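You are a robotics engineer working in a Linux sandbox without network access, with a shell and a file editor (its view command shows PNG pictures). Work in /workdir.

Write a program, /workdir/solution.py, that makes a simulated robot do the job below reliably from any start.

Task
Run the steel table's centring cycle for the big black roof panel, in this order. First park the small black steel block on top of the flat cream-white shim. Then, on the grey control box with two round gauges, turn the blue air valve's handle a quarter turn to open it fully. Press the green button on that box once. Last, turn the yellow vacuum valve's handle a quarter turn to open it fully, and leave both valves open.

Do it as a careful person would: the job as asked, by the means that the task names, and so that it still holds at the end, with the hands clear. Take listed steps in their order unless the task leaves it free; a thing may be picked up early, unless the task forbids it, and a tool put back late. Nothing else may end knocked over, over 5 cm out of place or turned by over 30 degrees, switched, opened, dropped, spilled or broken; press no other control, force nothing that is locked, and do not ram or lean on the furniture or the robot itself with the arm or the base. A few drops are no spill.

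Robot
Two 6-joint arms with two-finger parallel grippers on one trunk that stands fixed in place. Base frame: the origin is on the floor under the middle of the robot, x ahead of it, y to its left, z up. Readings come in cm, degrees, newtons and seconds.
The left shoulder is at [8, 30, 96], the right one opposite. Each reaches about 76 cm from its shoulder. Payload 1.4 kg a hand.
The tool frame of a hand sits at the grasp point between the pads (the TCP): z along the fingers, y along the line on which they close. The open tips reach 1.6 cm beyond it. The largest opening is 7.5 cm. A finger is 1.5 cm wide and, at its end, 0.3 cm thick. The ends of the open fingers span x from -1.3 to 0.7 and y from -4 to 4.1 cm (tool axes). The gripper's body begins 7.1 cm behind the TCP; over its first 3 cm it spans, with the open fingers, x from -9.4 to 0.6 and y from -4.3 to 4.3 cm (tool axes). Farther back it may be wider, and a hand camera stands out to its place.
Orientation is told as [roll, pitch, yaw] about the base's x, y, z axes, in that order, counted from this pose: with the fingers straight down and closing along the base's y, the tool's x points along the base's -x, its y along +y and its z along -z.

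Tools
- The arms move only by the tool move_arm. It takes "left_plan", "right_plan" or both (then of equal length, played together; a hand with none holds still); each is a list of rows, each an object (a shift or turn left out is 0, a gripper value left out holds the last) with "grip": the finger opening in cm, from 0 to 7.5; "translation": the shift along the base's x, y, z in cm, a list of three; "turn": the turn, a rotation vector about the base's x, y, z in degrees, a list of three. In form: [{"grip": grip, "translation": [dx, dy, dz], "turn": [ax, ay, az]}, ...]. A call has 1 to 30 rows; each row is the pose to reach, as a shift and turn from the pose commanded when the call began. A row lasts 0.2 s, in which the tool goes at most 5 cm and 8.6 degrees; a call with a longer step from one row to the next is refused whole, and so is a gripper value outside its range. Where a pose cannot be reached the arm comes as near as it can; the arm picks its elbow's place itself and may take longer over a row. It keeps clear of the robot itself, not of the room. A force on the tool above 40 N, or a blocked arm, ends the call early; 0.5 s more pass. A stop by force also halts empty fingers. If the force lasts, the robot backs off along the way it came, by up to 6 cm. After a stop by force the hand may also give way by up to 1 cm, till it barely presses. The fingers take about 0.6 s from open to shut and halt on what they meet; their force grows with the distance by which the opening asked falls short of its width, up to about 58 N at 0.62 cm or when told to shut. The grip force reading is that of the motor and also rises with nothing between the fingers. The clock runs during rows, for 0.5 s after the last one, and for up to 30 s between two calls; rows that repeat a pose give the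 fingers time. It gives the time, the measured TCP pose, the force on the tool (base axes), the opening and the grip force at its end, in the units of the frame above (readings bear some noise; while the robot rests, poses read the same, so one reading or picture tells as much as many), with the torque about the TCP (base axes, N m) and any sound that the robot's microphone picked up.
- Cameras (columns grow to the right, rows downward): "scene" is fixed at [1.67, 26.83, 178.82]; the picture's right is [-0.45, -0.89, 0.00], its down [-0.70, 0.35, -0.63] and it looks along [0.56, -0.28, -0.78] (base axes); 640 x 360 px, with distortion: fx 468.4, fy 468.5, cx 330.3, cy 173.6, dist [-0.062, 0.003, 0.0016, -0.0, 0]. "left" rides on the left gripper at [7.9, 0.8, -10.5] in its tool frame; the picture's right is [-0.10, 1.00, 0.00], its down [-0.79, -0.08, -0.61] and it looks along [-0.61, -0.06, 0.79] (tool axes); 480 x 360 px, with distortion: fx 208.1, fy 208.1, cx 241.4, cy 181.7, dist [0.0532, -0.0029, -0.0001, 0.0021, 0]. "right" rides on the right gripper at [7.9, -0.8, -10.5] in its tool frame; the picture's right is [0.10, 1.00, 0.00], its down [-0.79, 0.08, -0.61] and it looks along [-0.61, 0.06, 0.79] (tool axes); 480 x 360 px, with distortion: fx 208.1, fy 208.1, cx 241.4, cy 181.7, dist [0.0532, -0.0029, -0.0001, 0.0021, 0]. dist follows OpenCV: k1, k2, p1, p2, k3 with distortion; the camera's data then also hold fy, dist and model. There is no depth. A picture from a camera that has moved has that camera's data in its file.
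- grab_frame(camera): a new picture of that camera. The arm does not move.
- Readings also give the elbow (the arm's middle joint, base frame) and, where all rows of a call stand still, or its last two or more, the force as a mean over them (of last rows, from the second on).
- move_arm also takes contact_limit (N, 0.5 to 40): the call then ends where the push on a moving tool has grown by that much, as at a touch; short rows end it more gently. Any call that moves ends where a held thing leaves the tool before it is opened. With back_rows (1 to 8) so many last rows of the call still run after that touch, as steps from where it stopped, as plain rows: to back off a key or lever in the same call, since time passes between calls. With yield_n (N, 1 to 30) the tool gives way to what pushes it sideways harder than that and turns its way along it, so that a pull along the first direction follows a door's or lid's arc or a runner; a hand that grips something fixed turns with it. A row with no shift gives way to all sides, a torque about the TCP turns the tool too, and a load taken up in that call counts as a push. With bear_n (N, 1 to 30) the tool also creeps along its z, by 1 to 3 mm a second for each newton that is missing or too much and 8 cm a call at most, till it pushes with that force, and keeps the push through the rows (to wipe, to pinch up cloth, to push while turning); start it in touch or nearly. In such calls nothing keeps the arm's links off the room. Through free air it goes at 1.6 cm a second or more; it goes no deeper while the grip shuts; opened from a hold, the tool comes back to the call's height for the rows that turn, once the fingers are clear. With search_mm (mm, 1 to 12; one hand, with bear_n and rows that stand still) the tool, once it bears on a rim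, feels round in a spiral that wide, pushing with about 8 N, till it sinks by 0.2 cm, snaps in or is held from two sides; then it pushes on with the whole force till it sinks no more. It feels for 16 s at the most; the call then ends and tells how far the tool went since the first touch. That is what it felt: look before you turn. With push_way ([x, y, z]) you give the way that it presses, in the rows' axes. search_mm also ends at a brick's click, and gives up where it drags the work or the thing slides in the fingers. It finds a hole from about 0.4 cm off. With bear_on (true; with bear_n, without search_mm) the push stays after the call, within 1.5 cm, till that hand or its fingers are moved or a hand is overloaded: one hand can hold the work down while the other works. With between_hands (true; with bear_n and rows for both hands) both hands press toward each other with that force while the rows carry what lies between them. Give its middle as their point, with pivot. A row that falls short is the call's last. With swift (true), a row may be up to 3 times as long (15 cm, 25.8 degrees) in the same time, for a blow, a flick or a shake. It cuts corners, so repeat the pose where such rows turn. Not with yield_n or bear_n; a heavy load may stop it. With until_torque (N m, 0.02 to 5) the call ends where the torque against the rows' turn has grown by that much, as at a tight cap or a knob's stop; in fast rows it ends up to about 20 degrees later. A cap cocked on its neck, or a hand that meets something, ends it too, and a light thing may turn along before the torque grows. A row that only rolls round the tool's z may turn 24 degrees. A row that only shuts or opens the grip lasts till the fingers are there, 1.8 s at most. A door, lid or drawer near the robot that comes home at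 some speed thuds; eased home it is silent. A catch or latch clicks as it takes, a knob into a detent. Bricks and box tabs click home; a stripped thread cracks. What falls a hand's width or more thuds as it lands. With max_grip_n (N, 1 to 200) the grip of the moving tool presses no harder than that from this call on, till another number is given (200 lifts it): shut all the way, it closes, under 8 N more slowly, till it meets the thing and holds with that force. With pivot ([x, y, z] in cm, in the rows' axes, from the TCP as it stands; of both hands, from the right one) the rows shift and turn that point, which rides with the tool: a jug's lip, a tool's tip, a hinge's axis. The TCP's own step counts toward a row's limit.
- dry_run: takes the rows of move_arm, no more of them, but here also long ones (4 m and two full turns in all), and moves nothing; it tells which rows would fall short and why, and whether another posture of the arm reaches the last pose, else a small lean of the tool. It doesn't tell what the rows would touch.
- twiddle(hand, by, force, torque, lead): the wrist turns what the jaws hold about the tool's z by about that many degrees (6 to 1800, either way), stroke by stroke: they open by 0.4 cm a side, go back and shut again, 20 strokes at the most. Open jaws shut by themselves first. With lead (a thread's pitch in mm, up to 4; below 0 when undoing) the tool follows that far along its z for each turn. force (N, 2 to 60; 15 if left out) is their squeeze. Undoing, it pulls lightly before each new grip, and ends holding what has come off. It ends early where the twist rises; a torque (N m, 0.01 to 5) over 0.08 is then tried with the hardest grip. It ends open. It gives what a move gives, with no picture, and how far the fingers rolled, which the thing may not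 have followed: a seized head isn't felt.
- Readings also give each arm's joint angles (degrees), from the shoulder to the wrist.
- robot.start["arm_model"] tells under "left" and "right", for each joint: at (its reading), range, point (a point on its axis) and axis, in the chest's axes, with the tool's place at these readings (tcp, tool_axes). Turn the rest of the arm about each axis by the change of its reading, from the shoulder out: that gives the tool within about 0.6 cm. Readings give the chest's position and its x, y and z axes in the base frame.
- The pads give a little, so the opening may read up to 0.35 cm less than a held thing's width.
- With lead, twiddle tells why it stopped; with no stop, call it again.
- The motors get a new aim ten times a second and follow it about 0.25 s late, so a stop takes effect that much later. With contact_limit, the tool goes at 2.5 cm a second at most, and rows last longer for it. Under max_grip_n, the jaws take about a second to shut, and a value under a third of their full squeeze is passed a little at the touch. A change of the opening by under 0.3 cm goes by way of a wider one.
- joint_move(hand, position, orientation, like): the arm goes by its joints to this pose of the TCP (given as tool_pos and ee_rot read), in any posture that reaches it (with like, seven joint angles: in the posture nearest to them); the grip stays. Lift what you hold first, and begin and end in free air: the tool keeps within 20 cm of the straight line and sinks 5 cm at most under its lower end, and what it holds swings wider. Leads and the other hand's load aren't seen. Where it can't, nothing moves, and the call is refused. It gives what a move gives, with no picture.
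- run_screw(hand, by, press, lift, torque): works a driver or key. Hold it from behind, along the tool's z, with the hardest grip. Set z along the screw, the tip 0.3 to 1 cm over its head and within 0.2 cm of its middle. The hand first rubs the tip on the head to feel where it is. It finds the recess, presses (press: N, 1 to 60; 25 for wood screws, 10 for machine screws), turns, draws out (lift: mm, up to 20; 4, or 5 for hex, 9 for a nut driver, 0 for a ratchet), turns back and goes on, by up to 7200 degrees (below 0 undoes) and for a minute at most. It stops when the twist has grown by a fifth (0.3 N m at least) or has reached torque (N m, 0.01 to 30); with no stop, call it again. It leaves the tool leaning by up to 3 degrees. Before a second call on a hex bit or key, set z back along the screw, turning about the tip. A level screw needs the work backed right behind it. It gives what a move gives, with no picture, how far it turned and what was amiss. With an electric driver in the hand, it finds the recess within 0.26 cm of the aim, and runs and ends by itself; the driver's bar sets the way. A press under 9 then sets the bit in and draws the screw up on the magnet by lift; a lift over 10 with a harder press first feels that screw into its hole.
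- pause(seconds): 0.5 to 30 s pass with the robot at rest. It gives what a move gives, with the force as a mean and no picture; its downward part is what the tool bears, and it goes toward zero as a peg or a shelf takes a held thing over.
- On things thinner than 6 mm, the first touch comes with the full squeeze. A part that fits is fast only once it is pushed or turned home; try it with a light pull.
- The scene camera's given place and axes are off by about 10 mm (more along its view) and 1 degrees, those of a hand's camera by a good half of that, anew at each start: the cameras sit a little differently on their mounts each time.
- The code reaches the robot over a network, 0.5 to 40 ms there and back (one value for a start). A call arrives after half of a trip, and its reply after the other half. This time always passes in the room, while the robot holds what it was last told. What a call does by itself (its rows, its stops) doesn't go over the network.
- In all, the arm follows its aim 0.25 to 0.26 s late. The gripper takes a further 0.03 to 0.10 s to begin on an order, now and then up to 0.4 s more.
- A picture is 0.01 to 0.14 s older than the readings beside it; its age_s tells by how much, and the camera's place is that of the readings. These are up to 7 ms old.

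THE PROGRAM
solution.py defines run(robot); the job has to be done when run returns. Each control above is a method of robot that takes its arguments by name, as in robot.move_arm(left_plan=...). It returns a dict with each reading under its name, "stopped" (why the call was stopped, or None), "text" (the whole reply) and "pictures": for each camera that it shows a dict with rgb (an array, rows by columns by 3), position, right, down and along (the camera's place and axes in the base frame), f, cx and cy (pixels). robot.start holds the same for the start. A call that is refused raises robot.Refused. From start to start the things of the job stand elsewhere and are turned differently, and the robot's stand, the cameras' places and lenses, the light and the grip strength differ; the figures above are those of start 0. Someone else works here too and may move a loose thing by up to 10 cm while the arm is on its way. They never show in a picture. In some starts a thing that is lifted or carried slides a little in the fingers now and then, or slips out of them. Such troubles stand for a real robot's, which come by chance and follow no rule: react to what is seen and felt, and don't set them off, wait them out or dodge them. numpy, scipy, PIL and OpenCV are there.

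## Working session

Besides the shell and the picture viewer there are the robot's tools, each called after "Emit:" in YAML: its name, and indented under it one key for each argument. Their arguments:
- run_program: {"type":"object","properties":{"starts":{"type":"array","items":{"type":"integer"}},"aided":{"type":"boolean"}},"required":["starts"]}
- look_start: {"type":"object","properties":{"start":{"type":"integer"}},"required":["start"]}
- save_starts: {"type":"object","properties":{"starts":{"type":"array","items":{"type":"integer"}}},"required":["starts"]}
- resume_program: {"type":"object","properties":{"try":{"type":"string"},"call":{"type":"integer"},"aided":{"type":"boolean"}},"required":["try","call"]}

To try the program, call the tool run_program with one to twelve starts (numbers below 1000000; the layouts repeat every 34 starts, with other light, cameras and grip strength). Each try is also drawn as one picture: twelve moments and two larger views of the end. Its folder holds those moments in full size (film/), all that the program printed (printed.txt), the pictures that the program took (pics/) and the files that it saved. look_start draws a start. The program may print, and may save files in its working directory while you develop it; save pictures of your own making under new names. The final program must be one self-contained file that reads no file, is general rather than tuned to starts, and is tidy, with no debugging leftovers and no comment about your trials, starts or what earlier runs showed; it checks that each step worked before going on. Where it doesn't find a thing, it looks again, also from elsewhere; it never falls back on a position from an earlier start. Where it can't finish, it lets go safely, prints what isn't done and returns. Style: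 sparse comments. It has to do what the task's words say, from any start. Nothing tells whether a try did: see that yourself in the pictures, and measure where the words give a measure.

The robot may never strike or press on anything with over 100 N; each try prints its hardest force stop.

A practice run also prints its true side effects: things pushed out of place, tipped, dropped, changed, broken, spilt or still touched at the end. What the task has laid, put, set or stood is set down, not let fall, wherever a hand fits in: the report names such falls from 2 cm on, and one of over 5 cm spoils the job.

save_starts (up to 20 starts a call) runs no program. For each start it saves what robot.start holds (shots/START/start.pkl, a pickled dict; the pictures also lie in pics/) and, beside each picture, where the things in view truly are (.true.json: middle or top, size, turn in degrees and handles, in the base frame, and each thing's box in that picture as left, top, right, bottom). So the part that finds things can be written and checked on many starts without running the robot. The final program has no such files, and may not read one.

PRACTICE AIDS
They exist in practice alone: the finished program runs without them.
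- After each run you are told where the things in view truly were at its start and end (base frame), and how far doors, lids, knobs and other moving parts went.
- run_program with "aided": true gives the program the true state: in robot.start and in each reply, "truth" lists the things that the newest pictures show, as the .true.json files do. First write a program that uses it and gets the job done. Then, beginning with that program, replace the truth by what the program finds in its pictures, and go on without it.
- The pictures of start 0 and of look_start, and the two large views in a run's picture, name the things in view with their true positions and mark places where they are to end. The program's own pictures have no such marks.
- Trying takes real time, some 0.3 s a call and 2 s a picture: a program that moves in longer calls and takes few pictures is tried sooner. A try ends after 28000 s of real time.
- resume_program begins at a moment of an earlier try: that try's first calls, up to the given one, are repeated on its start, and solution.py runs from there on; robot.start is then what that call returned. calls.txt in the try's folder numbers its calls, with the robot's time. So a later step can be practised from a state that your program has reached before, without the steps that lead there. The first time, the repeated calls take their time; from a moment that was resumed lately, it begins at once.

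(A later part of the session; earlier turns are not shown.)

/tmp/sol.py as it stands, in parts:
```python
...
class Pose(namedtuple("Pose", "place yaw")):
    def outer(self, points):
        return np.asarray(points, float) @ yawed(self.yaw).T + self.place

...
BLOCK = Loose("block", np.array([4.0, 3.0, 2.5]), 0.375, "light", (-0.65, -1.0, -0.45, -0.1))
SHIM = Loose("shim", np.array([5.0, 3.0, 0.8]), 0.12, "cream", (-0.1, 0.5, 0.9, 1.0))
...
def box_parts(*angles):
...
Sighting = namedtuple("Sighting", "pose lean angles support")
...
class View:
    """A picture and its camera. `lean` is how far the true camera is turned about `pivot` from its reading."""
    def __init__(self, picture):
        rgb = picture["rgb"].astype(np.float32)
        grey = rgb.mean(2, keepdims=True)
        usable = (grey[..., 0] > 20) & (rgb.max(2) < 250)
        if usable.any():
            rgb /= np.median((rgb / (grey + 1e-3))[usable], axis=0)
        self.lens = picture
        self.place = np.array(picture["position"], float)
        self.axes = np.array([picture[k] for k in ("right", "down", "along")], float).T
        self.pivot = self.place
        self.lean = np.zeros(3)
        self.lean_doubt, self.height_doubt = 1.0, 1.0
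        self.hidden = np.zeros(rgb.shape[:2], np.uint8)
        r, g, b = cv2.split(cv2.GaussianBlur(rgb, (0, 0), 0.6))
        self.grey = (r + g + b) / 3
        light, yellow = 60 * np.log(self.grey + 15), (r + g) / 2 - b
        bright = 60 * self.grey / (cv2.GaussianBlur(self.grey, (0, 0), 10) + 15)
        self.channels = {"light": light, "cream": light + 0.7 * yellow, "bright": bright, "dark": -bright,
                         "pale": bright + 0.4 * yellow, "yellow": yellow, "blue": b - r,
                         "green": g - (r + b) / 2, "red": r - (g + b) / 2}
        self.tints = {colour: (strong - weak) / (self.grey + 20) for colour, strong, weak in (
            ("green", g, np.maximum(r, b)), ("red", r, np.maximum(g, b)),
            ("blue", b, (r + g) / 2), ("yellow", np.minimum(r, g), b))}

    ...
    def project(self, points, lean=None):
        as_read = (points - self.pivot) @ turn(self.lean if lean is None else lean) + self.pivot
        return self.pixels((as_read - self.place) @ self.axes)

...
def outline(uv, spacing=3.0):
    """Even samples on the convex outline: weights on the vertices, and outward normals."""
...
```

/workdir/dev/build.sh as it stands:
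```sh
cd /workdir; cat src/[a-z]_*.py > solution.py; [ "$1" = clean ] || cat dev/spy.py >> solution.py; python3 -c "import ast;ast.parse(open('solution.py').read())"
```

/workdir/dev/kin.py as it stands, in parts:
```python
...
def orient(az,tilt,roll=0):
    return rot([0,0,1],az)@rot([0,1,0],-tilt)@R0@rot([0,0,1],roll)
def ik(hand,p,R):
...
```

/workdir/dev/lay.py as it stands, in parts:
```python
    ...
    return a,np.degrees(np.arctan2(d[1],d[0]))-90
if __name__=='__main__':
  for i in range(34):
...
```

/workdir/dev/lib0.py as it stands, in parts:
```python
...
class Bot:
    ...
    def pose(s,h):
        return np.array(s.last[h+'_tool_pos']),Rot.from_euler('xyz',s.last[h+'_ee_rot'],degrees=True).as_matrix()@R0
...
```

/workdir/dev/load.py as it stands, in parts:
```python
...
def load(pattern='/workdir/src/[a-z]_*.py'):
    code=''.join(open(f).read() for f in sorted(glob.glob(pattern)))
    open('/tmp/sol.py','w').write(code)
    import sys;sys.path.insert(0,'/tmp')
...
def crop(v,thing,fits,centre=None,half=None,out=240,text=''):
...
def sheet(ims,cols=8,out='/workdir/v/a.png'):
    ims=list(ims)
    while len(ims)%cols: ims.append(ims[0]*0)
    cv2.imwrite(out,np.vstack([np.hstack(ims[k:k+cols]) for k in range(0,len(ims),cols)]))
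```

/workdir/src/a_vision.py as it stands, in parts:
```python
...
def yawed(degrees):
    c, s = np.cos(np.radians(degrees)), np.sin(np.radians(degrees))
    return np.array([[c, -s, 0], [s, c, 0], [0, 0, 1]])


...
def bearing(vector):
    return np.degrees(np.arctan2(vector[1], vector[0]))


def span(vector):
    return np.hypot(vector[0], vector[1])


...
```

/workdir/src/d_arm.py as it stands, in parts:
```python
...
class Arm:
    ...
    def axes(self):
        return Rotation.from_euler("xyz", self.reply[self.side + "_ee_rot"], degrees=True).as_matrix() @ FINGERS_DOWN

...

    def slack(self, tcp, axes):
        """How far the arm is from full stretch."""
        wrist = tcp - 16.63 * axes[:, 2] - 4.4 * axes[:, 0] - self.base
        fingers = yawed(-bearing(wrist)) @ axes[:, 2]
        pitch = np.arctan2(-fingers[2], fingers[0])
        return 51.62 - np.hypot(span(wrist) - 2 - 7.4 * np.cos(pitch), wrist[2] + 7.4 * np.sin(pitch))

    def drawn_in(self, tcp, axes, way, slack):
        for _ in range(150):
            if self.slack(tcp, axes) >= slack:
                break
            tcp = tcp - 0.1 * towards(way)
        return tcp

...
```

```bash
    try: arm,hold,h,direct=j.plan()
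    except Trouble as e: print(i,e);continue
    b=j.pose_for(arm,BLOCK);s=holding(hold,b.place,b.yaw+h);tg=box.outer_pose(j.shim_top() if direct else j.relay_spot())
    c,hp,ex=best_place(arm,hold,tg,j.clutter,float(direct));p=holding(hold,tg.place,tg.yaw+hp,ex)
    ba=j.by_distance(BOX_MIDDLE)[0]
    q=[kin.ik(arm.side,x.tcp,arm.command_axes(x)) for x in (s,p,arm.above(s,13),arm.above(p,13))]
    print(f"{i:2d} {arm.side[0]} {direct:d} tilt{hold.tilt}+{ex} y{hold.yaw} ahead{(hand_axes(0,hold.tilt)@hold.foot)[0]:.1f} pick h{wrapped(s.heading):.0f} askew{wrapped(h+hold.yaw,180):.0f} sl{q[0][1]:.1f} | place h{wrapped(p.heading):.0f} across{wrapped(hp+hold.yaw,180):.0f} sl{q[1][1]:.1f} gap{gap_to(hand_points(arm,p,room_for(hold)),BOX_BODY):.1f} c{c:.1f} q5 {max(abs(x[0][4]) for x in q):.0f} roll {max(abs(x[0][6]) for x in q):.0f} | {ba.side[0]}",*[np.round(best_push(ba,v),1) for v in VALVES],f'{time.time()-t:.0f}s')
E
python3 dev/t_plan.py
```

```text
 0 r 1 tilt30+0 y0 ahead0.2 pick h-19 askew0 sl6.4 | place h72 across-24 sl4.5 gap7.6 c0.9 q5 89 roll 48 | l [ 0.  -6.8 40. ] [  0.2 -16.4  42. ] 2s
 1 r 1 tilt35+0 y0 ahead0.2 pick h36 askew0 sl6.3 | place h40 across0 sl3.2 gap7.9 c0.1 q5 74 roll 22 | l [ 0.  -6.8 40. ] [  0.2 -16.4  42. ] 1s
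 2 r 1 tilt44+0 y0 ahead0.2 pick h16 askew0 sl3.1 | place h-20 across36 sl6.8 gap10.0 c1.2 q5 75 roll 43 | l [ 0.  -6.8 40. ] [  0.2 -16.4  42. ] 1s
 3 r 1 tilt35+0 y90 ahead0.2 pick h-11 askew0 sl4.8 | place h75 across-42 sl7.6 gap9.9 c1.4 q5 84 roll 45 | l [ 0.  -6.8 40. ] [  0.2 -16.4  42. ] 2s
 4 r 1 tilt44+0 y90 ahead0.2 pick h37 askew0 sl13.9 | place h-6 across18 sl2.7 gap5.7 c0.7 q5 70 roll 35 | l [ 0.  -6.8 40. ] [  0.2 -16.4  42. ] 1s
 5 r 1 tilt47+0 y0 ahead0.2 pick h-49 askew7 sl7.0 | place h11 across6 sl2.0 gap10.8 c0.5 q5 86 roll 64 | l [ 0.  -6.8 40. ] [  0.2 -16.4  42. ] 2s
 6 r 1 tilt30+0 y0 ahead0.2 pick h20 askew0 sl7.7 | place h49 across-18 sl11.5 gap26.6 c0.7 q5 77 roll 42 | l [ 0.  -6.8 40. ] [  0.2 -16.4  42. ] 2s
 7 r 1 tilt47+0 y90 ahead0.2 pick h4 askew0 sl2.8 | place h64 across-54 sl3.7 gap3.6 c1.5 q5 64 roll 30 | l [ 0.  -6.8 40. ] [  0.2 -16.4  42. ] 1s
 8 r 1 tilt50+0 y0 ahead0.9 pick h77 askew-7 sl3.8 | place h60 across-6 sl2.3 gap1.4 c0.8 q5 71 roll 46 | l [ 0.4 -6.4 46. ] [  0.5 -10.5  48. ] 2s
 9 r 1 tilt35+0 y90 ahead0.2 pick h70 askew0 sl3.9 | place h15 across0 sl4.2 gap11.0 c0.0 q5 102 roll 75 | l [ 0.  -6.8 40. ] [  0.2 -16.4  42. ] 2s
10 r 1 tilt50+3 y0 ahead0.9 pick h19 askew0 sl9.8 | place h36 across-36 sl0.4 gap2.1 c5.1 q5 48 roll 4 | l [ 0.4 -6.4 46. ] [  0.5 -10.5  48. ] 1s
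11 r 1 tilt47+0 y90 ahead0.2 pick h5 askew0 sl3.2 | place h52 across0 sl10.5 gap11.9 c0.1 q5 58 roll 22 | l [ 0.  -6.8 40. ] [  0.2 -16.4  42. ] 1s
12 r 1 tilt44+0 y0 ahead0.2 pick h-19 askew0 sl13.3 | place h66 across-12 sl2.8 gap5.1 c0.5 q5 71 roll 36 | l [ 0.  -6.8 40. ] [  0.2 -16.4  42. ] 2s
13 r 1 tilt50+3 y0 ahead0.9 pick h0 askew0 sl5.0 | place h13 across48 sl1.9 gap16.1 c3.1 q5 52 roll 11 | l [ 0.4 -6.4 46. ] [  0.5 -10.5  48. ] 1s
14 r 1 tilt44+0 y90 ahead0.2 pick h60 askew0 sl2.8 | place h59 across0 sl10.7 gap18.2 c0.2 q5 71 roll 39 | l [ 0.  -6.8 40. ] [  0.2 -16.4  42. ] 2s
15 r 1 tilt30+0 y90 ahead0.2 pick h8 askew0 sl5.7 | place h45 across0 sl6.8 gap9.2 c0.0 q5 79 roll 17 | l [ 0.  -6.8 40. ] [  0.2 -16.4  42. ] 2s
16 r 1 tilt44+0 y0 ahead0.2 pick h29 askew0 sl17.8 | place h-4 across54 sl2.9 gap8.5 c1.5 q5 67 roll 29 | l [ 0.  -6.8 40. ] [  0.2 -16.4  42. ] 2s
17 r 1 tilt47+0 y90 ahead0.2 pick h-2 askew0 sl10.2 | place h23 across18 sl2.2 gap2.5 c0.8 q5 57 roll 19 | l [ 0.4 -6.4 46. ] [  0.5 -10.5  48. ] 2s
18 r 1 tilt30+0 y0 ahead0.2 pick h35 askew0 sl6.5 | place h26 across0 sl7.9 gap8.1 c0.0 q5 80 roll 24 | l [ 0.  -6.8 40. ] [  0.2 -16.4  42. ] 1s
19 r 1 tilt30+0 y0 ahead0.2 pick h-32 askew0 sl13.4 | place h-16 across24 sl3.8 gap9.0 c0.9 q5 91 roll 52 | l [ 0.  -6.8 40. ] [  0.2 -16.4  42. ] 2s
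20 r 1 tilt30+0 y90 ahead0.2 pick h24 askew0 sl5.4 | place h63 across-24 sl8.4 gap17.8 c0.9 q5 86 roll 44 | l [ 0.  -6.8 40. ] [  0.2 -16.4  42. ] 1s
21 r 1 tilt44+0 y90 ahead0.2 pick h12 askew0 sl4.2 | place h14 across66 sl3.3 gap1.8 c1.8 q5 63 roll 18 | l [ 0.  -6.8 40. ] [  0.2 -16.4  42. ] 1s
22 l 1 tilt47+0 y0 ahead0.9 pick h22 askew0 sl3.1 | place h-34 across12 sl1.8 gap5.8 c0.8 q5 103 roll 76 | l [ 0.  -6.3 40. ] [ 0.  -6.3 40. ] 2s
23 r 1 tilt47+0 y90 ahead0.2 pick h6 askew0 sl13.3 | place h44 across0 sl2.9 gap4.1 c0.2 q5 56 roll 8 | l [ 0.4 -6.4 46. ] [  0.5 -10.5  48. ] 1s
24 r 1 tilt47+0 y0 ahead0.2 pick h36 askew0 sl17.6 | place h48 across-12 sl2.7 gap3.4 c0.5 q5 58 roll 18 | l [ 0.  -6.8 40. ] [  0.2 -16.4  42. ] 2s
25 r 1 tilt47+0 y90 ahead0.2 pick h37 askew0 sl12.8 | place h66 across-12 sl2.7 gap3.0 c0.5 q5 62 roll 27 | l [ 0.4 -6.4 46. ] [  0.5 -10.5  48. ] 1s
26 r 1 tilt30+0 y0 ahead0.2 pick h41 askew0 sl9.6 | place h58 across0 sl5.3 gap8.8 c0.0 q5 81 roll 32 | l [ 0.  -6.7 40. ] [  0.  -12.5  40. ] 2s
27 r 1 tilt50+0 y90 ahead0.9 pick h-11 askew0 sl6.8 | place h34 across-42 sl0.9 gap1.9 c2.7 q5 54 roll 19 | l [ 0.  -6.8 40. ] [  0.2 -16.4  42. ] 1s
28 r 1 tilt30+0 y0 ahead0.2 pick h4 askew0 sl18.0 | place h20 across0 sl9.2 gap6.1 c0.1 q5 78 roll 40 | r [  3.1 -14.8  52. ] [  1.1 -30.6  40. ] 2s
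29 r 1 tilt44+0 y0 ahead0.2 pick h-20 askew0 sl11.3 | place h-14 across6 sl3.0 gap10.4 c0.4 q5 72 roll 39 | l [ 0.  -6.8 40. ] [  0.2 -16.4  42. ] 2s
30 l 1 tilt52+0 y0 ahead0.9 pick h-11 askew-7 sl1.2 | place h11 across-72 sl4.0 gap4.3 c2.4 q5 66 roll 41 | l [ 0.4 -6.2 46. ] [  0.7 -15.1  52. ] 1s
31 r 1 tilt30+0 y90 ahead0.2 pick h-43 askew0 sl14.0 | place h29 across-12 sl6.1 gap7.6 c0.6 q5 89 roll 48 | r [  3.1 -14.8  52. ] [  1.1 -30.6  40. ] 1s
32 r 1 tilt47+0 y0 ahead0.9 pick h50 askew0 sl16.7 | place h19 across24 sl2.0 gap1.2 c1.3 q5 57 roll 35 | l [ 0.  -6.8 40. ] [  0.2 -16.4  42. ] 2s
33 r 1 tilt44+0 y0 ahead0.2 pick h44 askew0 sl17.3 | place h65 across-18 sl3.0 gap4.7 c0.7 q5 70 roll 35 | l [ 0.  -6.8 40. ] [  0.2 -16.4  42. ] 1s
```

```bash
cd /workdir; python3 - <<'E'
s=open('src/d_arm.py').read()
a=s.index('    def slack');b=s.index('    def drawn_in')
s=s[:a]+'''    def slack(self, tcp, axes):
        """How far the arm is from full stretch or from its wrist's stop, in cm."""
        upper, fore = 26.4, 25.22
        wrist = tcp - 16.63 * axes[:, 2] - 4.4 * axes[:, 0] - self.base
        fingers = yawed(-bearing(wrist)) @ axes[:, 2]
        pitch = np.arctan2(-fingers[2], fingers[0])
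        out, up = span(wrist) - 2 - 7.4 * np.cos(pitch), wrist[2] + 7.4 * np.sin(pitch)
        length = np.hypot(out, up)
        bend = np.arccos(np.clip((length ** 2 + fore ** 2 - upper ** 2) / (2 * length * fore), -1, 1))
        wrist_pitch = np.degrees(pitch - np.arctan2(out, up) - bend) + 76.2
        return min(upper + fore - length, (87 - wrist_pitch) / 2.5)

'''+s[b:]
open('src/d_arm.py','w').write(s)
E
python3 dev/t_plan.py 0 5 9 19 22 31 | cut -c1-150; python3 - <<'E'
import sys;sys.path.insert(0,'/workdir/dev')
from kin import *
np.set_printoptions(precision=0,suppress=True)
for r,z,t in((22,112,32),(44,112,32),(44,117,32),(22,117,32),(26,105,25)): print(r,z,ik('right',np.array([6+r,-30,z]),orient(0,t)))
E
sh dev/build.sh
```

```text
 0 r 1 tilt30+0 y0 ahead0.2 pick h-19 askew0 sl6.4 | place h72 across-24 sl4.5 gap7.6 c0.9 q5 85 roll 51 | l [ 0.  -6.8 40. ] [  0.2 -16.4  42. ] 2s
 5 r 1 tilt47+0 y0 ahead0.2 pick h-49 askew7 sl7.0 | place h11 across6 sl2.0 gap10.8 c0.5 q5 107 roll 90 | l [ 0.  -6.8 40. ] [  0.2 -16.4  42. ] 2s
 9 r 1 tilt35+0 y90 ahead0.2 pick h70 askew0 sl3.9 | place h15 across0 sl4.2 gap11.0 c0.0 q5 102 roll 75 | l [ 0.  -6.8 40. ] [  0.2 -16.4  42. ] 2s
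19 r 1 tilt30+0 y0 ahead0.2 pick h-32 askew0 sl13.4 | place h-16 across24 sl3.8 gap9.0 c0.9 q5 87 roll 60 | l [ 0.  -6.8 40. ] [  0.2 -16.4  42. ] 2s
22 l 1 tilt47+0 y0 ahead0.9 pick h22 askew0 sl3.1 | place h-34 across12 sl1.8 gap5.8 c0.8 q5 103 roll 76 | l [ 0.  -6.3 40. ] [ 0.  -6.3 40. ] 2s
31 r 1 tilt30+0 y90 ahead0.2 pick h-43 askew0 sl14.0 | place h29 across-12 sl6.1 gap7.6 c0.6 q5 86 roll 51 | r [  3.1 -14.8  52. ] [  1.1 -30.6  40. ]
22 112 (array([  0., -22.,   0.,  91.,  79.,  90.,   0.]), np.float64(11.381899351959085))
44 112 (array([ 0., 31.,  0., 33., 84., 90.,  0.]), np.float64(0.7583481362532112))
44 117 (array([ 0., 37.,  0., 14., 97., 90.,  0.]), np.float64(-3.1429329491485873))
22 117 (array([  0., -14.,   0.,  72.,  90.,  90.,   0.]), np.float64(6.5515131626875345))
26 105 (array([  0., -14.,   0., 102.,  67.,  90.,   0.]), np.float64(14.43214560505696))
```

Emit:
run_program:
  starts: [0]
  aided: true

```text
start 0: the program ran to its end; ended at 154 s after 100 calls; force stops 0; side effects: none; picture: runs/008_start0/film.png
truly, at the start (base frame, cm): setting block middle [56.4, -26.9, 91.2], turned 161.0 degrees; nylon shim middle [49.6, -4.5, 90.4], turned 96.0 degrees; air valve middle [58.6, 23.5, 98.7], turned to 0.0 degrees (shut 0.0, open 90.0); green centre button middle [49.5, 25.0, 96.9], slid to -0.0 (shut 0.0, open 0.4); vacuum valve middle [58.6, 14.0, 98.7], turned to 0.0 degrees (shut 0.0, open 90.0); red release button middle [49.5, 20.0, 96.9], slid to -0.0 (shut 0.0, open 0.4); brass air union middle [62.0, -22.5, 90.9], turned 0.0 degrees; white feed button middle [49.5, 15.0, 96.9], slid to -0.0 (shut 0.0, open 0.4); centring pusher middle [79.7, -32.3, 94.3], slid to 0.0 (shut 0.0, open 4.5)
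truly, at the end (base frame, cm): setting block middle [49.9, -3.8, 92.0], turned -109.0 degrees; nylon shim middle [49.7, -4.4, 90.4], turned 96.0 degrees; air valve middle [60.5, 21.6, 98.7], turned to 90.0 degrees (shut 0.0, open 90.0); green centre button middle [49.5, 25.0, 96.9], slid to -0.0 (shut 0.0, open 0.4); vacuum valve middle [60.5, 12.1, 98.7], turned to 90.0 degrees (shut 0.0, open 90.0); red release button middle [49.5, 20.0, 96.9], slid to -0.0 (shut 0.0, open 0.4); white feed button middle [49.5, 15.0, 96.9], slid to -0.0 (shut 0.0, open 0.4); brass air union middle [62.0, -22.5, 90.9], turned 0.0 degrees; gauge needle middle [67.7, 23.2, 98.0], turned to 247.5 degrees (shut 0.0, open 270.0)
truly, parts that move: air valve turns from 0 (shut) to 90 (open) degrees: 0 at the start, 0 to 90 on the way, 90 at the end; green centre button slides from 0 (shut) to 4 (open) mm: -0 at the start, -0 to 4 on the way, -0 at the end; vacuum valve turns from 0 (shut) to 90 (open) degrees: 0 at the start, 0 to 90 on the way, 90 at the end; red release button slides from 0 (shut) to 4 (open) mm: -0 at the start, -0 to -0 on the way, -0 at the end; white feed button slides from 0 (shut) to 4 (open) mm: -0 at the start, -0 to -0 on the way, -0 at the end; centring pusher slides from 0 (shut) to 45 (open) mm: 0 at the start, 0 to 0 on the way, 0 at the end; gauge needle turns from 0 (shut) to 270 (open) degrees: 0 at the start, 0 to 247.5 on the way, 247.5 at the end; gauge needle turns from 0 (shut) to 270 (open) degrees: 0 at the start, 0 to 247.5 on the way, 247.5 at the end
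Done: the block is on the shim, the green button was pressed and both valves are open.
```

View /workdir/runs/008_start0/film.png

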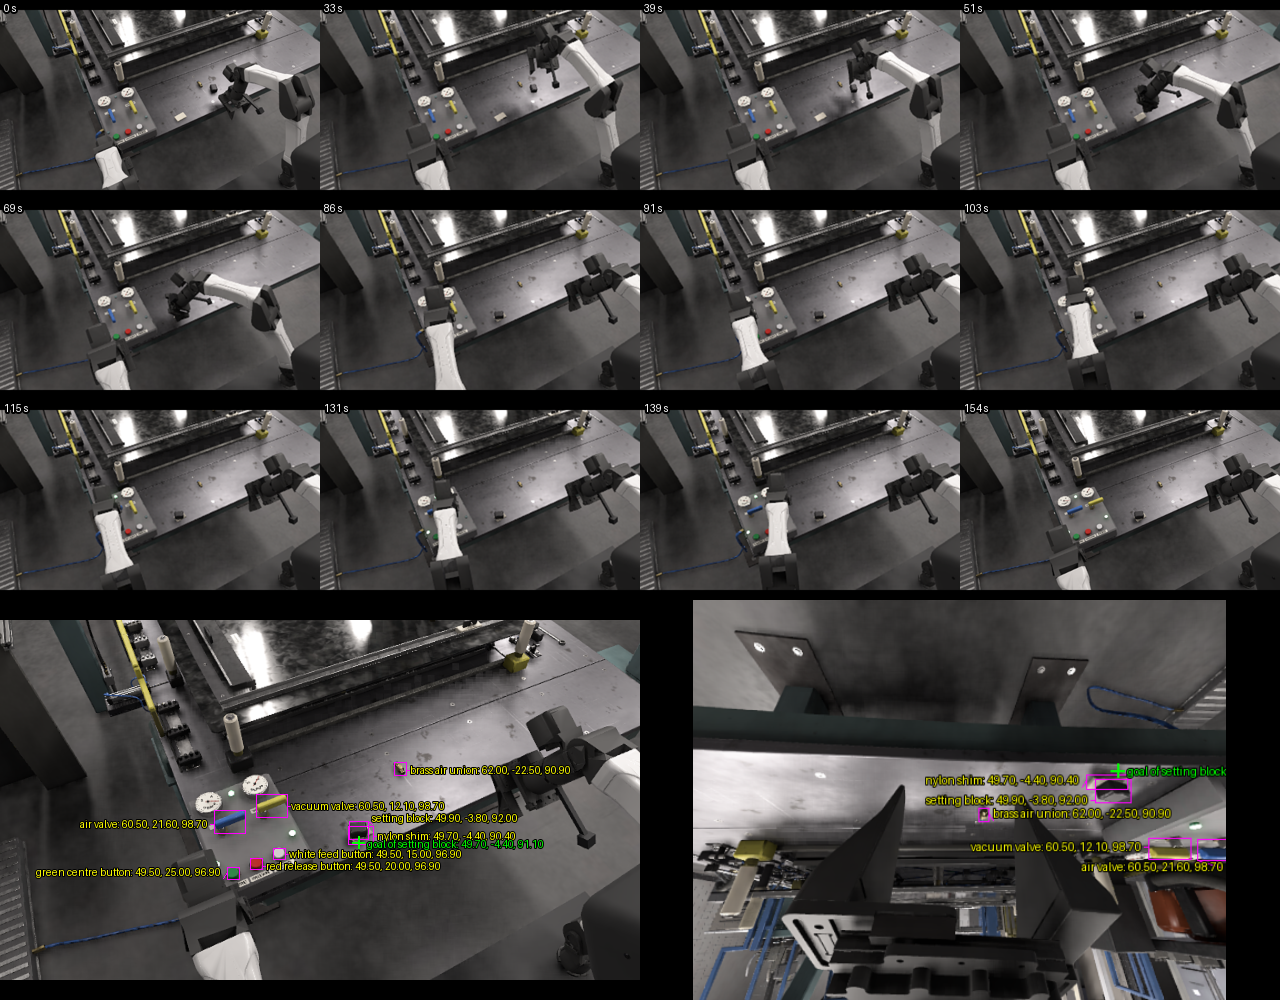

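```bash
cd /workdir; sed -e 's/  */ /g; s/\[ /[/g; s/ F\[.*\]//' runs/008_start0/trace.txt | cut -c1-170 | head -175
```

```text
 TRUTH setting block ([56.4, -26.9, 91.2], 161.0, 0)
 TRUTH nylon shim ([49.6, -4.5, 90.4], 96.0, 0)
 TRUTH air valve 0.0
 TRUTH green centre button -0.0
 TRUTH vacuum valve 0.0
 TRUTH red release button -0.0
 TRUTH brass air union ([62.0, -22.5, 90.9], 0.0, 0)
 TRUTH white feed button -0.0
 TRUTH centring pusher 0.0
 #1 l t2 pos[31.93 29.7 104.46] lag[0.07 0.06 0.54] rot[-0. -0.5 -0. ] sl8.1 o7.51 
 #2 r t4 pos[31.85 -30.18 104.57] lag[0.15 -0.01 0.43] rot[0.2 -0.5 0.1] sl8.0 o7.5 
 see 0 box [61.44 23.43 89.32] -0.0 lean [0.93 0.77 -0.11] [0.43 0.6 ] [0.89 0.88 0.77 0.8 0.75 0.8 0.65 0.89 0.81]
 see 1 box [61.44 23.37 89.34] -0.0 lean [0.88 0.76 -0.11] [0.35 0.53] [0.9 0.88 0.77 0.8 0.75 0.8 0.65 0.89 0.81]
 see 2 box [61.44 23.4 89.33] -0.0 lean [0.9 0.77 -0.1 ] [0.31 0.56] [0.89 0.88 0.77 0.8 0.75 0.8 0.65 0.89 0.81]
> survey block shim
 #3 r t8 pos[37.68 0.25 112.13] lag[0.2 0.08 -0.13] rot[0.1 0.2 0.5] sl0.8 o7.5 
 see 3 box [60.27 23.65 90.93] -0.2 lean [-3.18 2.29 0.91] [-1.35 -1.3 ] [0.96 0.95 0.87 0.86 0.85 0.44 0.75 0.76 0.78]
 #5 r t12 pos[40.5 -16.77 111.61] lag[-0.15 -0.03 0.39] rot[0.6 -0.4 -0.1] sl6.3 o7.5 
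 see 4 block [56.76 -27.37 91.17] 161.4 lean [-3.48 1.96 0.97] [] 0.71
 see 5 block [45.44 -23.43 90.91] 91.6 lean [-3.39 1.73 0.96] [] 0.33
 see 6 block [44.95 -16.65 90.39] 91.3 lean [-2.99 3.62 0.91] [] 0.29
 see 7 shim [50.55 -4.21 90.13] 95.8 lean [-2.15 1.71 0.91] [] 0.68
 see 8 shim [47.7 1.26 90.82] 3.1 lean [-2.6 2.99 0.88] [] 0.33
 see 9 shim [80.13 -49.65 90.53] 94.0 lean [-3.8 -1.21 0.7 ] [] 0.45
< survey None
> plan
< plan right (Hold(foot=array([0.79, 0. , 1.77]), yaw=0, tilt=30), 180, True) clutter [array([1.9 , -46.62, 0.9 ])]
> pick right 
 #7 r t32 pos[54.68 -26.36 105.33] lag[-0.01 -0.31 -0.33] rot[-0.4 0.1 -0.7] sl1.7 o7.5 
 #8 r t34 pos[54.83 -26.57 99.48] lag[-0.16 -0.1 0.38] rot[0. -0.8 -0.4] sl4.7 o7.5 
 see 10 block [56.88 -27.31 90.48] 161.3 lean [-1.97 2.23 0.93] [] 0.73
 #10 r t39 pos[56.13 -27.06 96.69] lag[0.08 -0.02 -0.78] rot[-0.2 0.6 0.3] sl5.7 o5.01 
 see 11 block [56.81 -27.19 90.43] 161.3 lean [-2.23 2.31 0.92] [] 0.76
 #12 r t41 pos[56.41 -27.05 96.14] lag[0.29 -0.09 -0.23] rot[-0.1 -0. 0.3] sl5.5 o5.01 
 #13 r t43 pos[56.94 -26.98 92.86] lag[-0.03 -0.24 -0.73] rot[-0.2 0.5 0.2] sl6.8 o5.01 
 #14 r t44 pos[56.87 -27.05 92.45] lag[-0.29 -0.31 -0.82] rot[-0.2 0.8 0.3] sl7.2 o5.01 
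 #15 r t44 pos[56.83 -27.06 92.46] lag[-0.5 -0.37 -0.83] rot[-0.2 1.3 0.2] sl7.4 o4.97 
 TRUTH setting block ([56.2, -27.2, 91.3], 161.0, 2)
 #16 r t46 pos[56.71 -27.35 92.43] lag[-0.38 -0.08 -0.8 ] rot[0.3 1.4 0.2] sl7.6 o3.01 
< pick Hold(foot=array([1.01, 0. , 1.73]), yaw=0, tilt=30)
> carry right 
 TRUTH setting block ([55.7, -27.2, 94.7], 161.0, 3)
 #17 r t48 pos[56.22 -27.32 95.85] lag[0.49 -0.03 0.58] rot[0.3 -1.3 0. ] sl5.3 o3.01 
 TRUTH setting block ([49.9, -8.0, 94.8], -110.0, 1)
 #18 r t51 pos[49.94 -6.98 95.93] lag[0.33 0.38 0.58] rot[1. -0.9 0.9] sl4.8 o3.01 
> check_hold right 
 see 12 block [49.95 -7.06 94. ] 70.5 lean [-2.5 2.3 0.93] [] 0.54
< hold [1.01 0. 1.73] -> [1.02 0. 1.65]
 see 13 shim [49.81 -2.97 89.69] 95.6 lean [-4.36 3.53 0.97] [] 0.57
 TRUTH setting block ([49.7, -3.9, 92.8], -109.0, 1)
 #20 r t55 pos[49.78 -2.88 94.09] lag[0.37 0.34 0.52] rot[0.9 -1.4 0.1] sl4.2 o3.01 
> check_hold right 
 see 14 block [49.83 -2.76 92.1 ] 71.6 lean [-3.09 1.56 0.88] [] 0.63
< hold [1.02 0. 1.65] -> [0.88 0. 1.79]
 see 15 shim [49.92 -2.98 90.06] 96.1 lean [-4.74 3.07 0.89] [] 0.45
 see 16 shim [49.89 -3.04 90.11] 95.9 lean [-5. 3.22 0.87] [] 0.45
 see 17 shim [55.03 -1.67 90.18] -1.0 lean [-1.6 2.36 0.98] [] 0.17
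 see 18 shim [52.1 -5.68 91.76] 38.4 lean [-2.58 3.43 0.97] [] 0.13
> set_down right 
 TRUTH setting block ([49.7, -3.9, 92.2], -109.0, 1)
 #22 r t63 pos[49.82 -2.95 93.49] lag[0.43 0.2 0.58] rot[1. -1.6 0.2] sl4.4 o3.01 
 #23 r t63 pos[49.87 -3.01 93.46] lag[0.44 0.11 0.61] rot[1. -1.5 0.2] sl4.4 o3.01 
 TRUTH setting block ([49.8, -3.9, 92.1], -109.0, 1)
 #24 r t64 pos[49.94 -3.01 93.32] lag[0.37 0.11 0.2 ] rot[0.9 -1.3 0.2] sl4.5 o3.01 
 #25 r t65 pos[49.98 -3. 93.29] lag[0.33 0.1 -0.32] rot[0.6 -0.9 0.2] sl4.7 o3.01 
 TRUTH nylon shim ([49.7, -4.5, 90.4], 96.0, 0)
 #26 r t66 pos[50. -2.96 93.25] lag[0.31 0.06 -0.83] rot[0.3 -0.4 0.3] sl4.9 o3.01 
 TRUTH setting block ([49.9, -3.9, 92.1], -109.0, 1)
 TRUTH nylon shim ([49.7, -4.4, 90.4], 96.0, 0)
 #27 r t67 pos[50.04 -2.9 93.25] lag[0.27 -0. -1.38] rot[0. -0.1 0.3] sl5.1 o3.01 
 TRUTH setting block ([49.9, -3.8, 92.0], -109.0, 0)
 #28 r t68 pos[50.14 -2.86 93.01] lag[0.17 -0.04 -0.64] rot[0. 0. -0.1] sl5.0 o4.96 
 #29 r t70 pos[49.91 -3.06 96.73] lag[-0.03 -0.04 0.12] rot[0.1 0.1 -0. ] sl3.6 o4.96 
 #30 r t71 pos[49.33 -4.9 98.71] lag[-0.08 -0.1 1.14] rot[0.8 -1. 0.3] sl3.2 o7.45 
< set_down None
< carry True
> parked right
 see 19 block [50.04 -2.99 91.31] 71.7 lean [-0.87 2.22 0.95] [] 0.54
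 see 20 block [47.56 5.85 90.53] 92.4 lean [-3.75 4.02 0.92] [] 0.35
 see 21 block [57.48 6.54 90.11] 173.9 lean [-3.17 1.88 0.81] [] 0.29
 see 22 block [50.05 -2.98 91.3 ] 71.8 lean [-0.88 2.07 1.02] [] 0.54
< parked True [-0.03 -0.12 1.25]
 #32 r t78 pos[48.66 -6.64 105.22] lag[-0.01 -0.06 -0.22] rot[0. 0.6 0.2] sl1.1 o7.45 
 #33 r t80 pos[32.29 -29.99 105.08] lag[-0.29 -0.2 -0.08] rot[0. 0.2 -0.5] sl8.9 o7.45 
 #34 l t82 pos[37.47 23.12 111.96] lag[0.41 0.02 0.04] rot[0.1 0.3 -0.7] sl5.6 o7.51 
 see 23 box [60.57 22.96 90.36] 0.1 lean [0.94 3.88 -1.06] [0.21 -0.23] [0.92 0.95 0.72 0.73 0.79 0.81 0.82 0.86 0.8 ]
 #36 l t86 pos[47.55 20.73 106.71] lag[0.25 -0.27 -0.35] rot[-0. 0.4 -0.2] sl9.8 o0.0 
 TRUTH gauge needle[68.0, 24.0, 96.0] 0.0
 see 24 box [60.58 22.92 90.84] 0.1 lean [1.37 3.86 -1.03] [0. 0.37] [0.94 0.89 0.73 0.77 0.72 0.56 0.96 0.97 0.98]
> push_handle left air valve
 #38 l t88 pos[55.45 25.22 105.07] lag[0.26 0.1 -0.07] rot[-0.2 0.1 -0.1] sl6.6 o0.0 
 #39 l t88 pos[55.67 25.13 104.24] lag[0.04 0.19 -0.36] rot[-0.2 0.3 0. ] sl7.0 o0.0 
 TRUTH gauge needle[68.0, 13.0, 96.0] 0.0
 see 25 box [60.62 23.23 91.03] 0.1 lean [0.8 4.03 -1.31] [0.08 1.16] [0.92 0.91 0.36 0.75 0.62 0.63 0. 0. 0. ]
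 #41 l t90 pos[55.7 25.71 104.13] lag[0.09 0.11 -0.25] rot[-0.2 0.2 -0.2] sl7.1 o0.0 
 #42 l t91 pos[55.76 25.74 99.38] lag[0.09 0. 0.23] rot[0. -0.6 -0.1] sl9.6 o0.0 
 #43 l t92 pos[55.68 25.8 99.38] lag[0.17 -0.06 0.71] rot[0. -0.8 -0.1] sl9.6 o0.0 
 #44 l t93 pos[55.8 25.71 100.03] lag[0.05 0.03 0.55] rot[0.1 -0.5 0. ] sl9.2 o0.0 
 #45 l t94 pos[55.68 25.03 100.18] lag[-0.28 -0.1 0.4 ] rot[-0.1 -0.4 0.3] sl9.2 o0.0 
 #46 l t95 pos[54.98 24.38 100.11] lag[-0.1 -0.22 0.47] rot[-0.3 -0.8 0.3] sl9.6 o0.0 
 #47 l t96 pos[54.97 24.22 100.13] lag[-0. -1.02 0.45] rot[-1.2 -0.6 -1.1] sl9.6 o0.0 
 TRUTH air valve 1.1
 #48 l t97 pos[54.95 24.06 100.09] lag[0.12 -1.82 0.49] rot[-2.3 -0.5 -2.1] sl9.6 o0.0 
 TRUTH air valve 5.9
 #49 l t98 pos[54.88 23.59 100.1 ] lag[0.33 -2.3 0.48] rot[-2.9 -0.7 -3. ] sl9.5 o0.0 
 TRUTH air valve 17.8
 #50 l t99 pos[54.92 22.7 100.1 ] lag[0.56 -2.34 0.48] rot[-3.1 -1.1 -2.9] sl9.1 o0.0 
 TRUTH air valve 30.2
 #51 l t100 pos[55.17 21.79 100.12] lag[0.81 -2.27 0.46] rot[-3.1 -1.9 -2.7] sl8.4 o0.0 
 TRUTH air valve 46.0
 #52 l t101 pos[55.69 20.79 100.09] lag[1.01 -1.96 0.49] rot[-2.9 -2.1 -2.4] sl7.8 o0.0 
 TRUTH air valve 57.9
 TRUTH gauge needle[68.0, 24.0, 96.0] 40.6
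 #53 l t102 pos[56.33 20.18 100.1 ] lag[1.32 -1.75 0.48] rot[-2.6 -2.9 -1.6] sl6.8 o0.0 
 TRUTH air valve 73.6
 TRUTH gauge needle[68.0, 24.0, 96.0] 186.3
 #54 l t103 pos[57.24 19.6 100.12] lag[1.41 -1.37 0.46] rot[-2.2 -2.9 -1.2] sl6.0 o0.0 
 TRUTH air valve 82.3
 TRUTH gauge needle[68.0, 24.0, 96.0] 226.4
 #55 l t104 pos[57.82 19.4 100.11] lag[1.55 -1.01 0.47] rot[-2. -3.1 -1. ] sl5.5 o0.0 
 TRUTH air valve 90.0
 TRUTH gauge needle[68.0, 24.0, 96.0] 240.1
 #56 l t105 pos[58.33 19.42 100.14] lag[1.72 -0.75 0.44] rot[-1.8 -3.7 -0.9] sl4.8 o0.0 
 TRUTH gauge needle[68.0, 24.0, 96.0] 244.9
 #57 l t106 pos[58.4 19.59 100.12] lag[2.29 -0.68 0.46] rot[-1.6 -4.6 -0.6] sl4.5 o0.0 
 TRUTH gauge needle[68.0, 24.0, 96.0] 246.6
 #58 l t107 pos[58.43 19.62 100.11] lag[2.86 -0.64 0.47] rot[-1.7 -5.7 -0.4] sl4.0 o0.0 
 TRUTH gauge needle[68.0, 24.0, 96.0] 247.3
 #59 l t108 pos[57.04 20. 99.45] lag[0.01 0.12 0.41] rot[-0.2 -0.6 -0.3] sl7.8 o0.0 
 TRUTH gauge needle[68.0, 24.0, 96.0] 247.4
 #60 l t110 pos[57.02 20.01 104.94] lag[0.03 0.11 -0.58] rot[0.1 1. -0.3] sl5.3 o0.0 
< push_handle True
 TRUTH gauge needle[68.0, 24.0, 96.0] 247.5
 #61 l t111 pos[48.12 20.97 106.83] lag[-0.28 -0.29 0.2 ] rot[0.1 0.2 -0.5] sl9.3 o0.0 
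 see 26 box [60.52 22.9 90.85] 0.1 lean [1.27 3.89 -1.08] [91.42 0.6 ] [0.84 0.9 0.76 0.74 0.78 0.68 0.93 0.96 0.98]
> press_button
 #63 l t112 pos[48.99 24.43 105.2 ] lag[0.23 -0.01 -0.2 ] rot[-0.1 0.4 -0. ] sl5.2 o0.0 
 #64 l t113 pos[49.1 24.33 102.8 ] lag[0.12 0.09 0.31] rot[-0.3 -0.8 0. ] sl6.2 o0.0 
 see 27 box [60.75 23.24 90.6 ] 0.1 lean [0.76 4. -1.24] [90. 0.76] [0. 0.94 0.76 0.71 0.15 0.27 0.97 0.98 0.95]
 #66 l t115 pos[49.48 24.6 100.62] lag[0.1 0.26 0.25] rot[0.1 -0.6 0. ] sl7.5 o0.0 
 see 28 box [60.72 23.25 90.6 ] 0.1 lean [0.52 4. -1.39] [90. 1.42] [0. 0.93 0.72 0.69 0. 0.05 0.97 0.97 0.96]
 TRUTH green centre button 0.35
 #68 l t117 pos[49.56 24.73 99.36] lag[-0.04 0.3 -0.44] rot[0.4 0.2 0.2] sl8.6 o0.0 click
 TRUTH green centre button 0.4
 #69 l t118 pos[49.53 24.72 99.3 ] lag[-0.01 0.31 -0.78] rot[0.5 0.6 0.2] sl8.8 o0.0 
 TRUTH green centre button -0.0
 #70 l t119 pos[49.3 24.72 103.56] lag[0.13 0.05 -0.2 ] rot[0.4 0.4 0.2] sl6.1 o0.0 
< press_button None
 #72 l t125 pos[49.43 24.66 105.18] lag[-0. 0.11 -0.18] rot[0.4 0.5 0.2] sl5.0 o0.0 
 #73 l t126 pos[48.12 20.71 106.34] lag[-0.18 -0.02 0.26] rot[-0.1 -0.4 -0.2] sl9.4 o0.0 
 see 29 box [60.59 22.92 90.93] 0.1 lean [1.19 3.99 -1.23] [92.05 0.39] [0.84 0.88 0.75 0.73 0.78 0.5 0.96 0.96 0.98]
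> push_handle left vacuum valve
 #75 l t127 pos[55.71 16.33 105.21] lag[0.07 -0.24 -0.21] rot[0.1 0.4 -0.7] sl5.3 o0.0 
 #76 l t128 pos[55.83 16.26 104.39] lag[-0.05 -0.17 -0.43] rot[0.1 0.3 -0.7] sl5.6 o0.0 
 see 30 box [60.37 22.93 91.16] 0.1 lean [1.75 3.86 -0.44] [90.26 1.26] [0.72 0.93 0. 0. 0.61 0.68 0. 0. 0. ]
 #78 l t130 pos[55.63 15.97 99.04] lag[-0.12 -0.04 0.53] rot[-0.2 -0.8 -0.4] sl8.4 o0.0 
 #79 l t131 pos[55.48 15.96 99.48] lag[0.03 -0.03 1.05] rot[-0.3 -1. -0.3] sl8.2 o0.0 
 #80 l t132 pos[55.57 15.97 100.25] lag[-0.06 -0.04 0.79] rot[-0.2 -0.7 -0.3] sl7.8 o0.0 
 #81 l t133 pos[55.34 15.36 100.64] lag[-0.31 -0.22 0.4 ] rot[0. -0.2 0.2] sl7.9 o0.0 
 #82 l t134 pos[54.88 14.72 100.39] lag[-0.25 -0.41 0.46] rot[-0.4 -0.6 -0.2] sl8.0 o0.0 
 #83 l t135 pos[54.85 14.6 100.37] lag[-0.21 -1.23 0.48] rot[-1.3 -0.4 -1.2] sl8.0 o0.0 
 TRUTH vacuum valve 0.4
 #84 l t136 pos[54.8 14.5 100.35] lag[-0.12 -2.07 0.5 ] rot[-2.2 -0.5 -2.2] sl7.8 o0.0 
 TRUTH vacuum valve 5.8
 #85 l t137 pos[54.75 14.02 100.34] lag[0.04 -2.53 0.51] rot[-3.1 -0.9 -2.9] sl7.4 o0.0 
 TRUTH vacuum valve 18.0
 #86 l t138 pos[54.79 13.08 100.36] lag[0.23 -2.52 0.49] rot[-3.2 -1.5 -2.6] sl6.9 o0.0 
 TRUTH vacuum valve 33.7
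 #87 l t139 pos[55.12 11.94 100.39] lag[0.4 -2.21 0.46] rot[-2.9 -1.6 -2.3] sl6.3 o0.0 
 TRUTH vacuum valve 44.1
 #88 l t140 pos[55.52 11.28 100.37] lag[0.8 -2.15 0.48] rot[-3. -2.2 -1.9] sl5.5 o0.0 
 TRUTH vacuum valve 57.8
 #89 l t141 pos[56.22 10.52 100.39] lag[1.03 -1.81 0.46] rot[-2.7 -2.5 -1.5] sl4.6 o0.0 
 TRUTH vacuum valve 70.5
 #90 l t142 pos[57.02 10.03 100.4 ] lag[1.29 -1.43 0.45] rot[-2.4 -3.1 -1.1] sl3.7 o0.0 
```

```bash
cd /workdir; cat > dev/seen.py <<'E'
import sys;sys.path[:0]=['/workdir/dev']
from load import *
import sol
def rebuild(d):
    v=View(d['lens'])
    for k,x in d.items():
        if k not in('channels','tints','grey'): setattr(v,k,x)
    return v
def loadrun(run):
    import glob
    return pickle.load(open(glob.glob(f'/workdir/runs/{run}*/log.pkl')[0],'rb'))
def show(e,text='',out=320):
    name,call,d,a,k,r=e;v=rebuild(d);f=Sighting(Pose(*r[0]),*r[1:])
    if name=='fit_box':
        im=(255*(v.lens['rgb'][...,::-1]/255.)**.6).astype(np.uint8).copy()
        for p,c in box_parts(*f.angles):
            u=v.project(f.pose.outer(p),f.lean)
            for q in outline(u)[0]@u: cv2.circle(im,(int(q[0]*8),int(q[1]*8)),4,(0,0,255),-1,shift=3)
        im=cv2.resize(im[:360,60:420],(out,out));cv2.putText(im,text,(2,12),0,.42,(0,255,255));return im
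    return crop(v,BLOCK if a[0]=='block' else SHIM,[f],out=out,text=f'{text} {a[0]} {f.support:.2f}')
if __name__=='__main__':
    ims=[]
    for spec in sys.argv[1:]:
        run,ks=spec.split(':');L,S=loadrun(run)
        ims+=[show(S[int(k)],f'{run[:3]}/{k}') for k in ks.split(',')]
    sheet(ims,6)
E
python3 dev/seen.py 008:10,11,12,13,14,15,19,25,26,27,29,30
```

```text
(no output)
```

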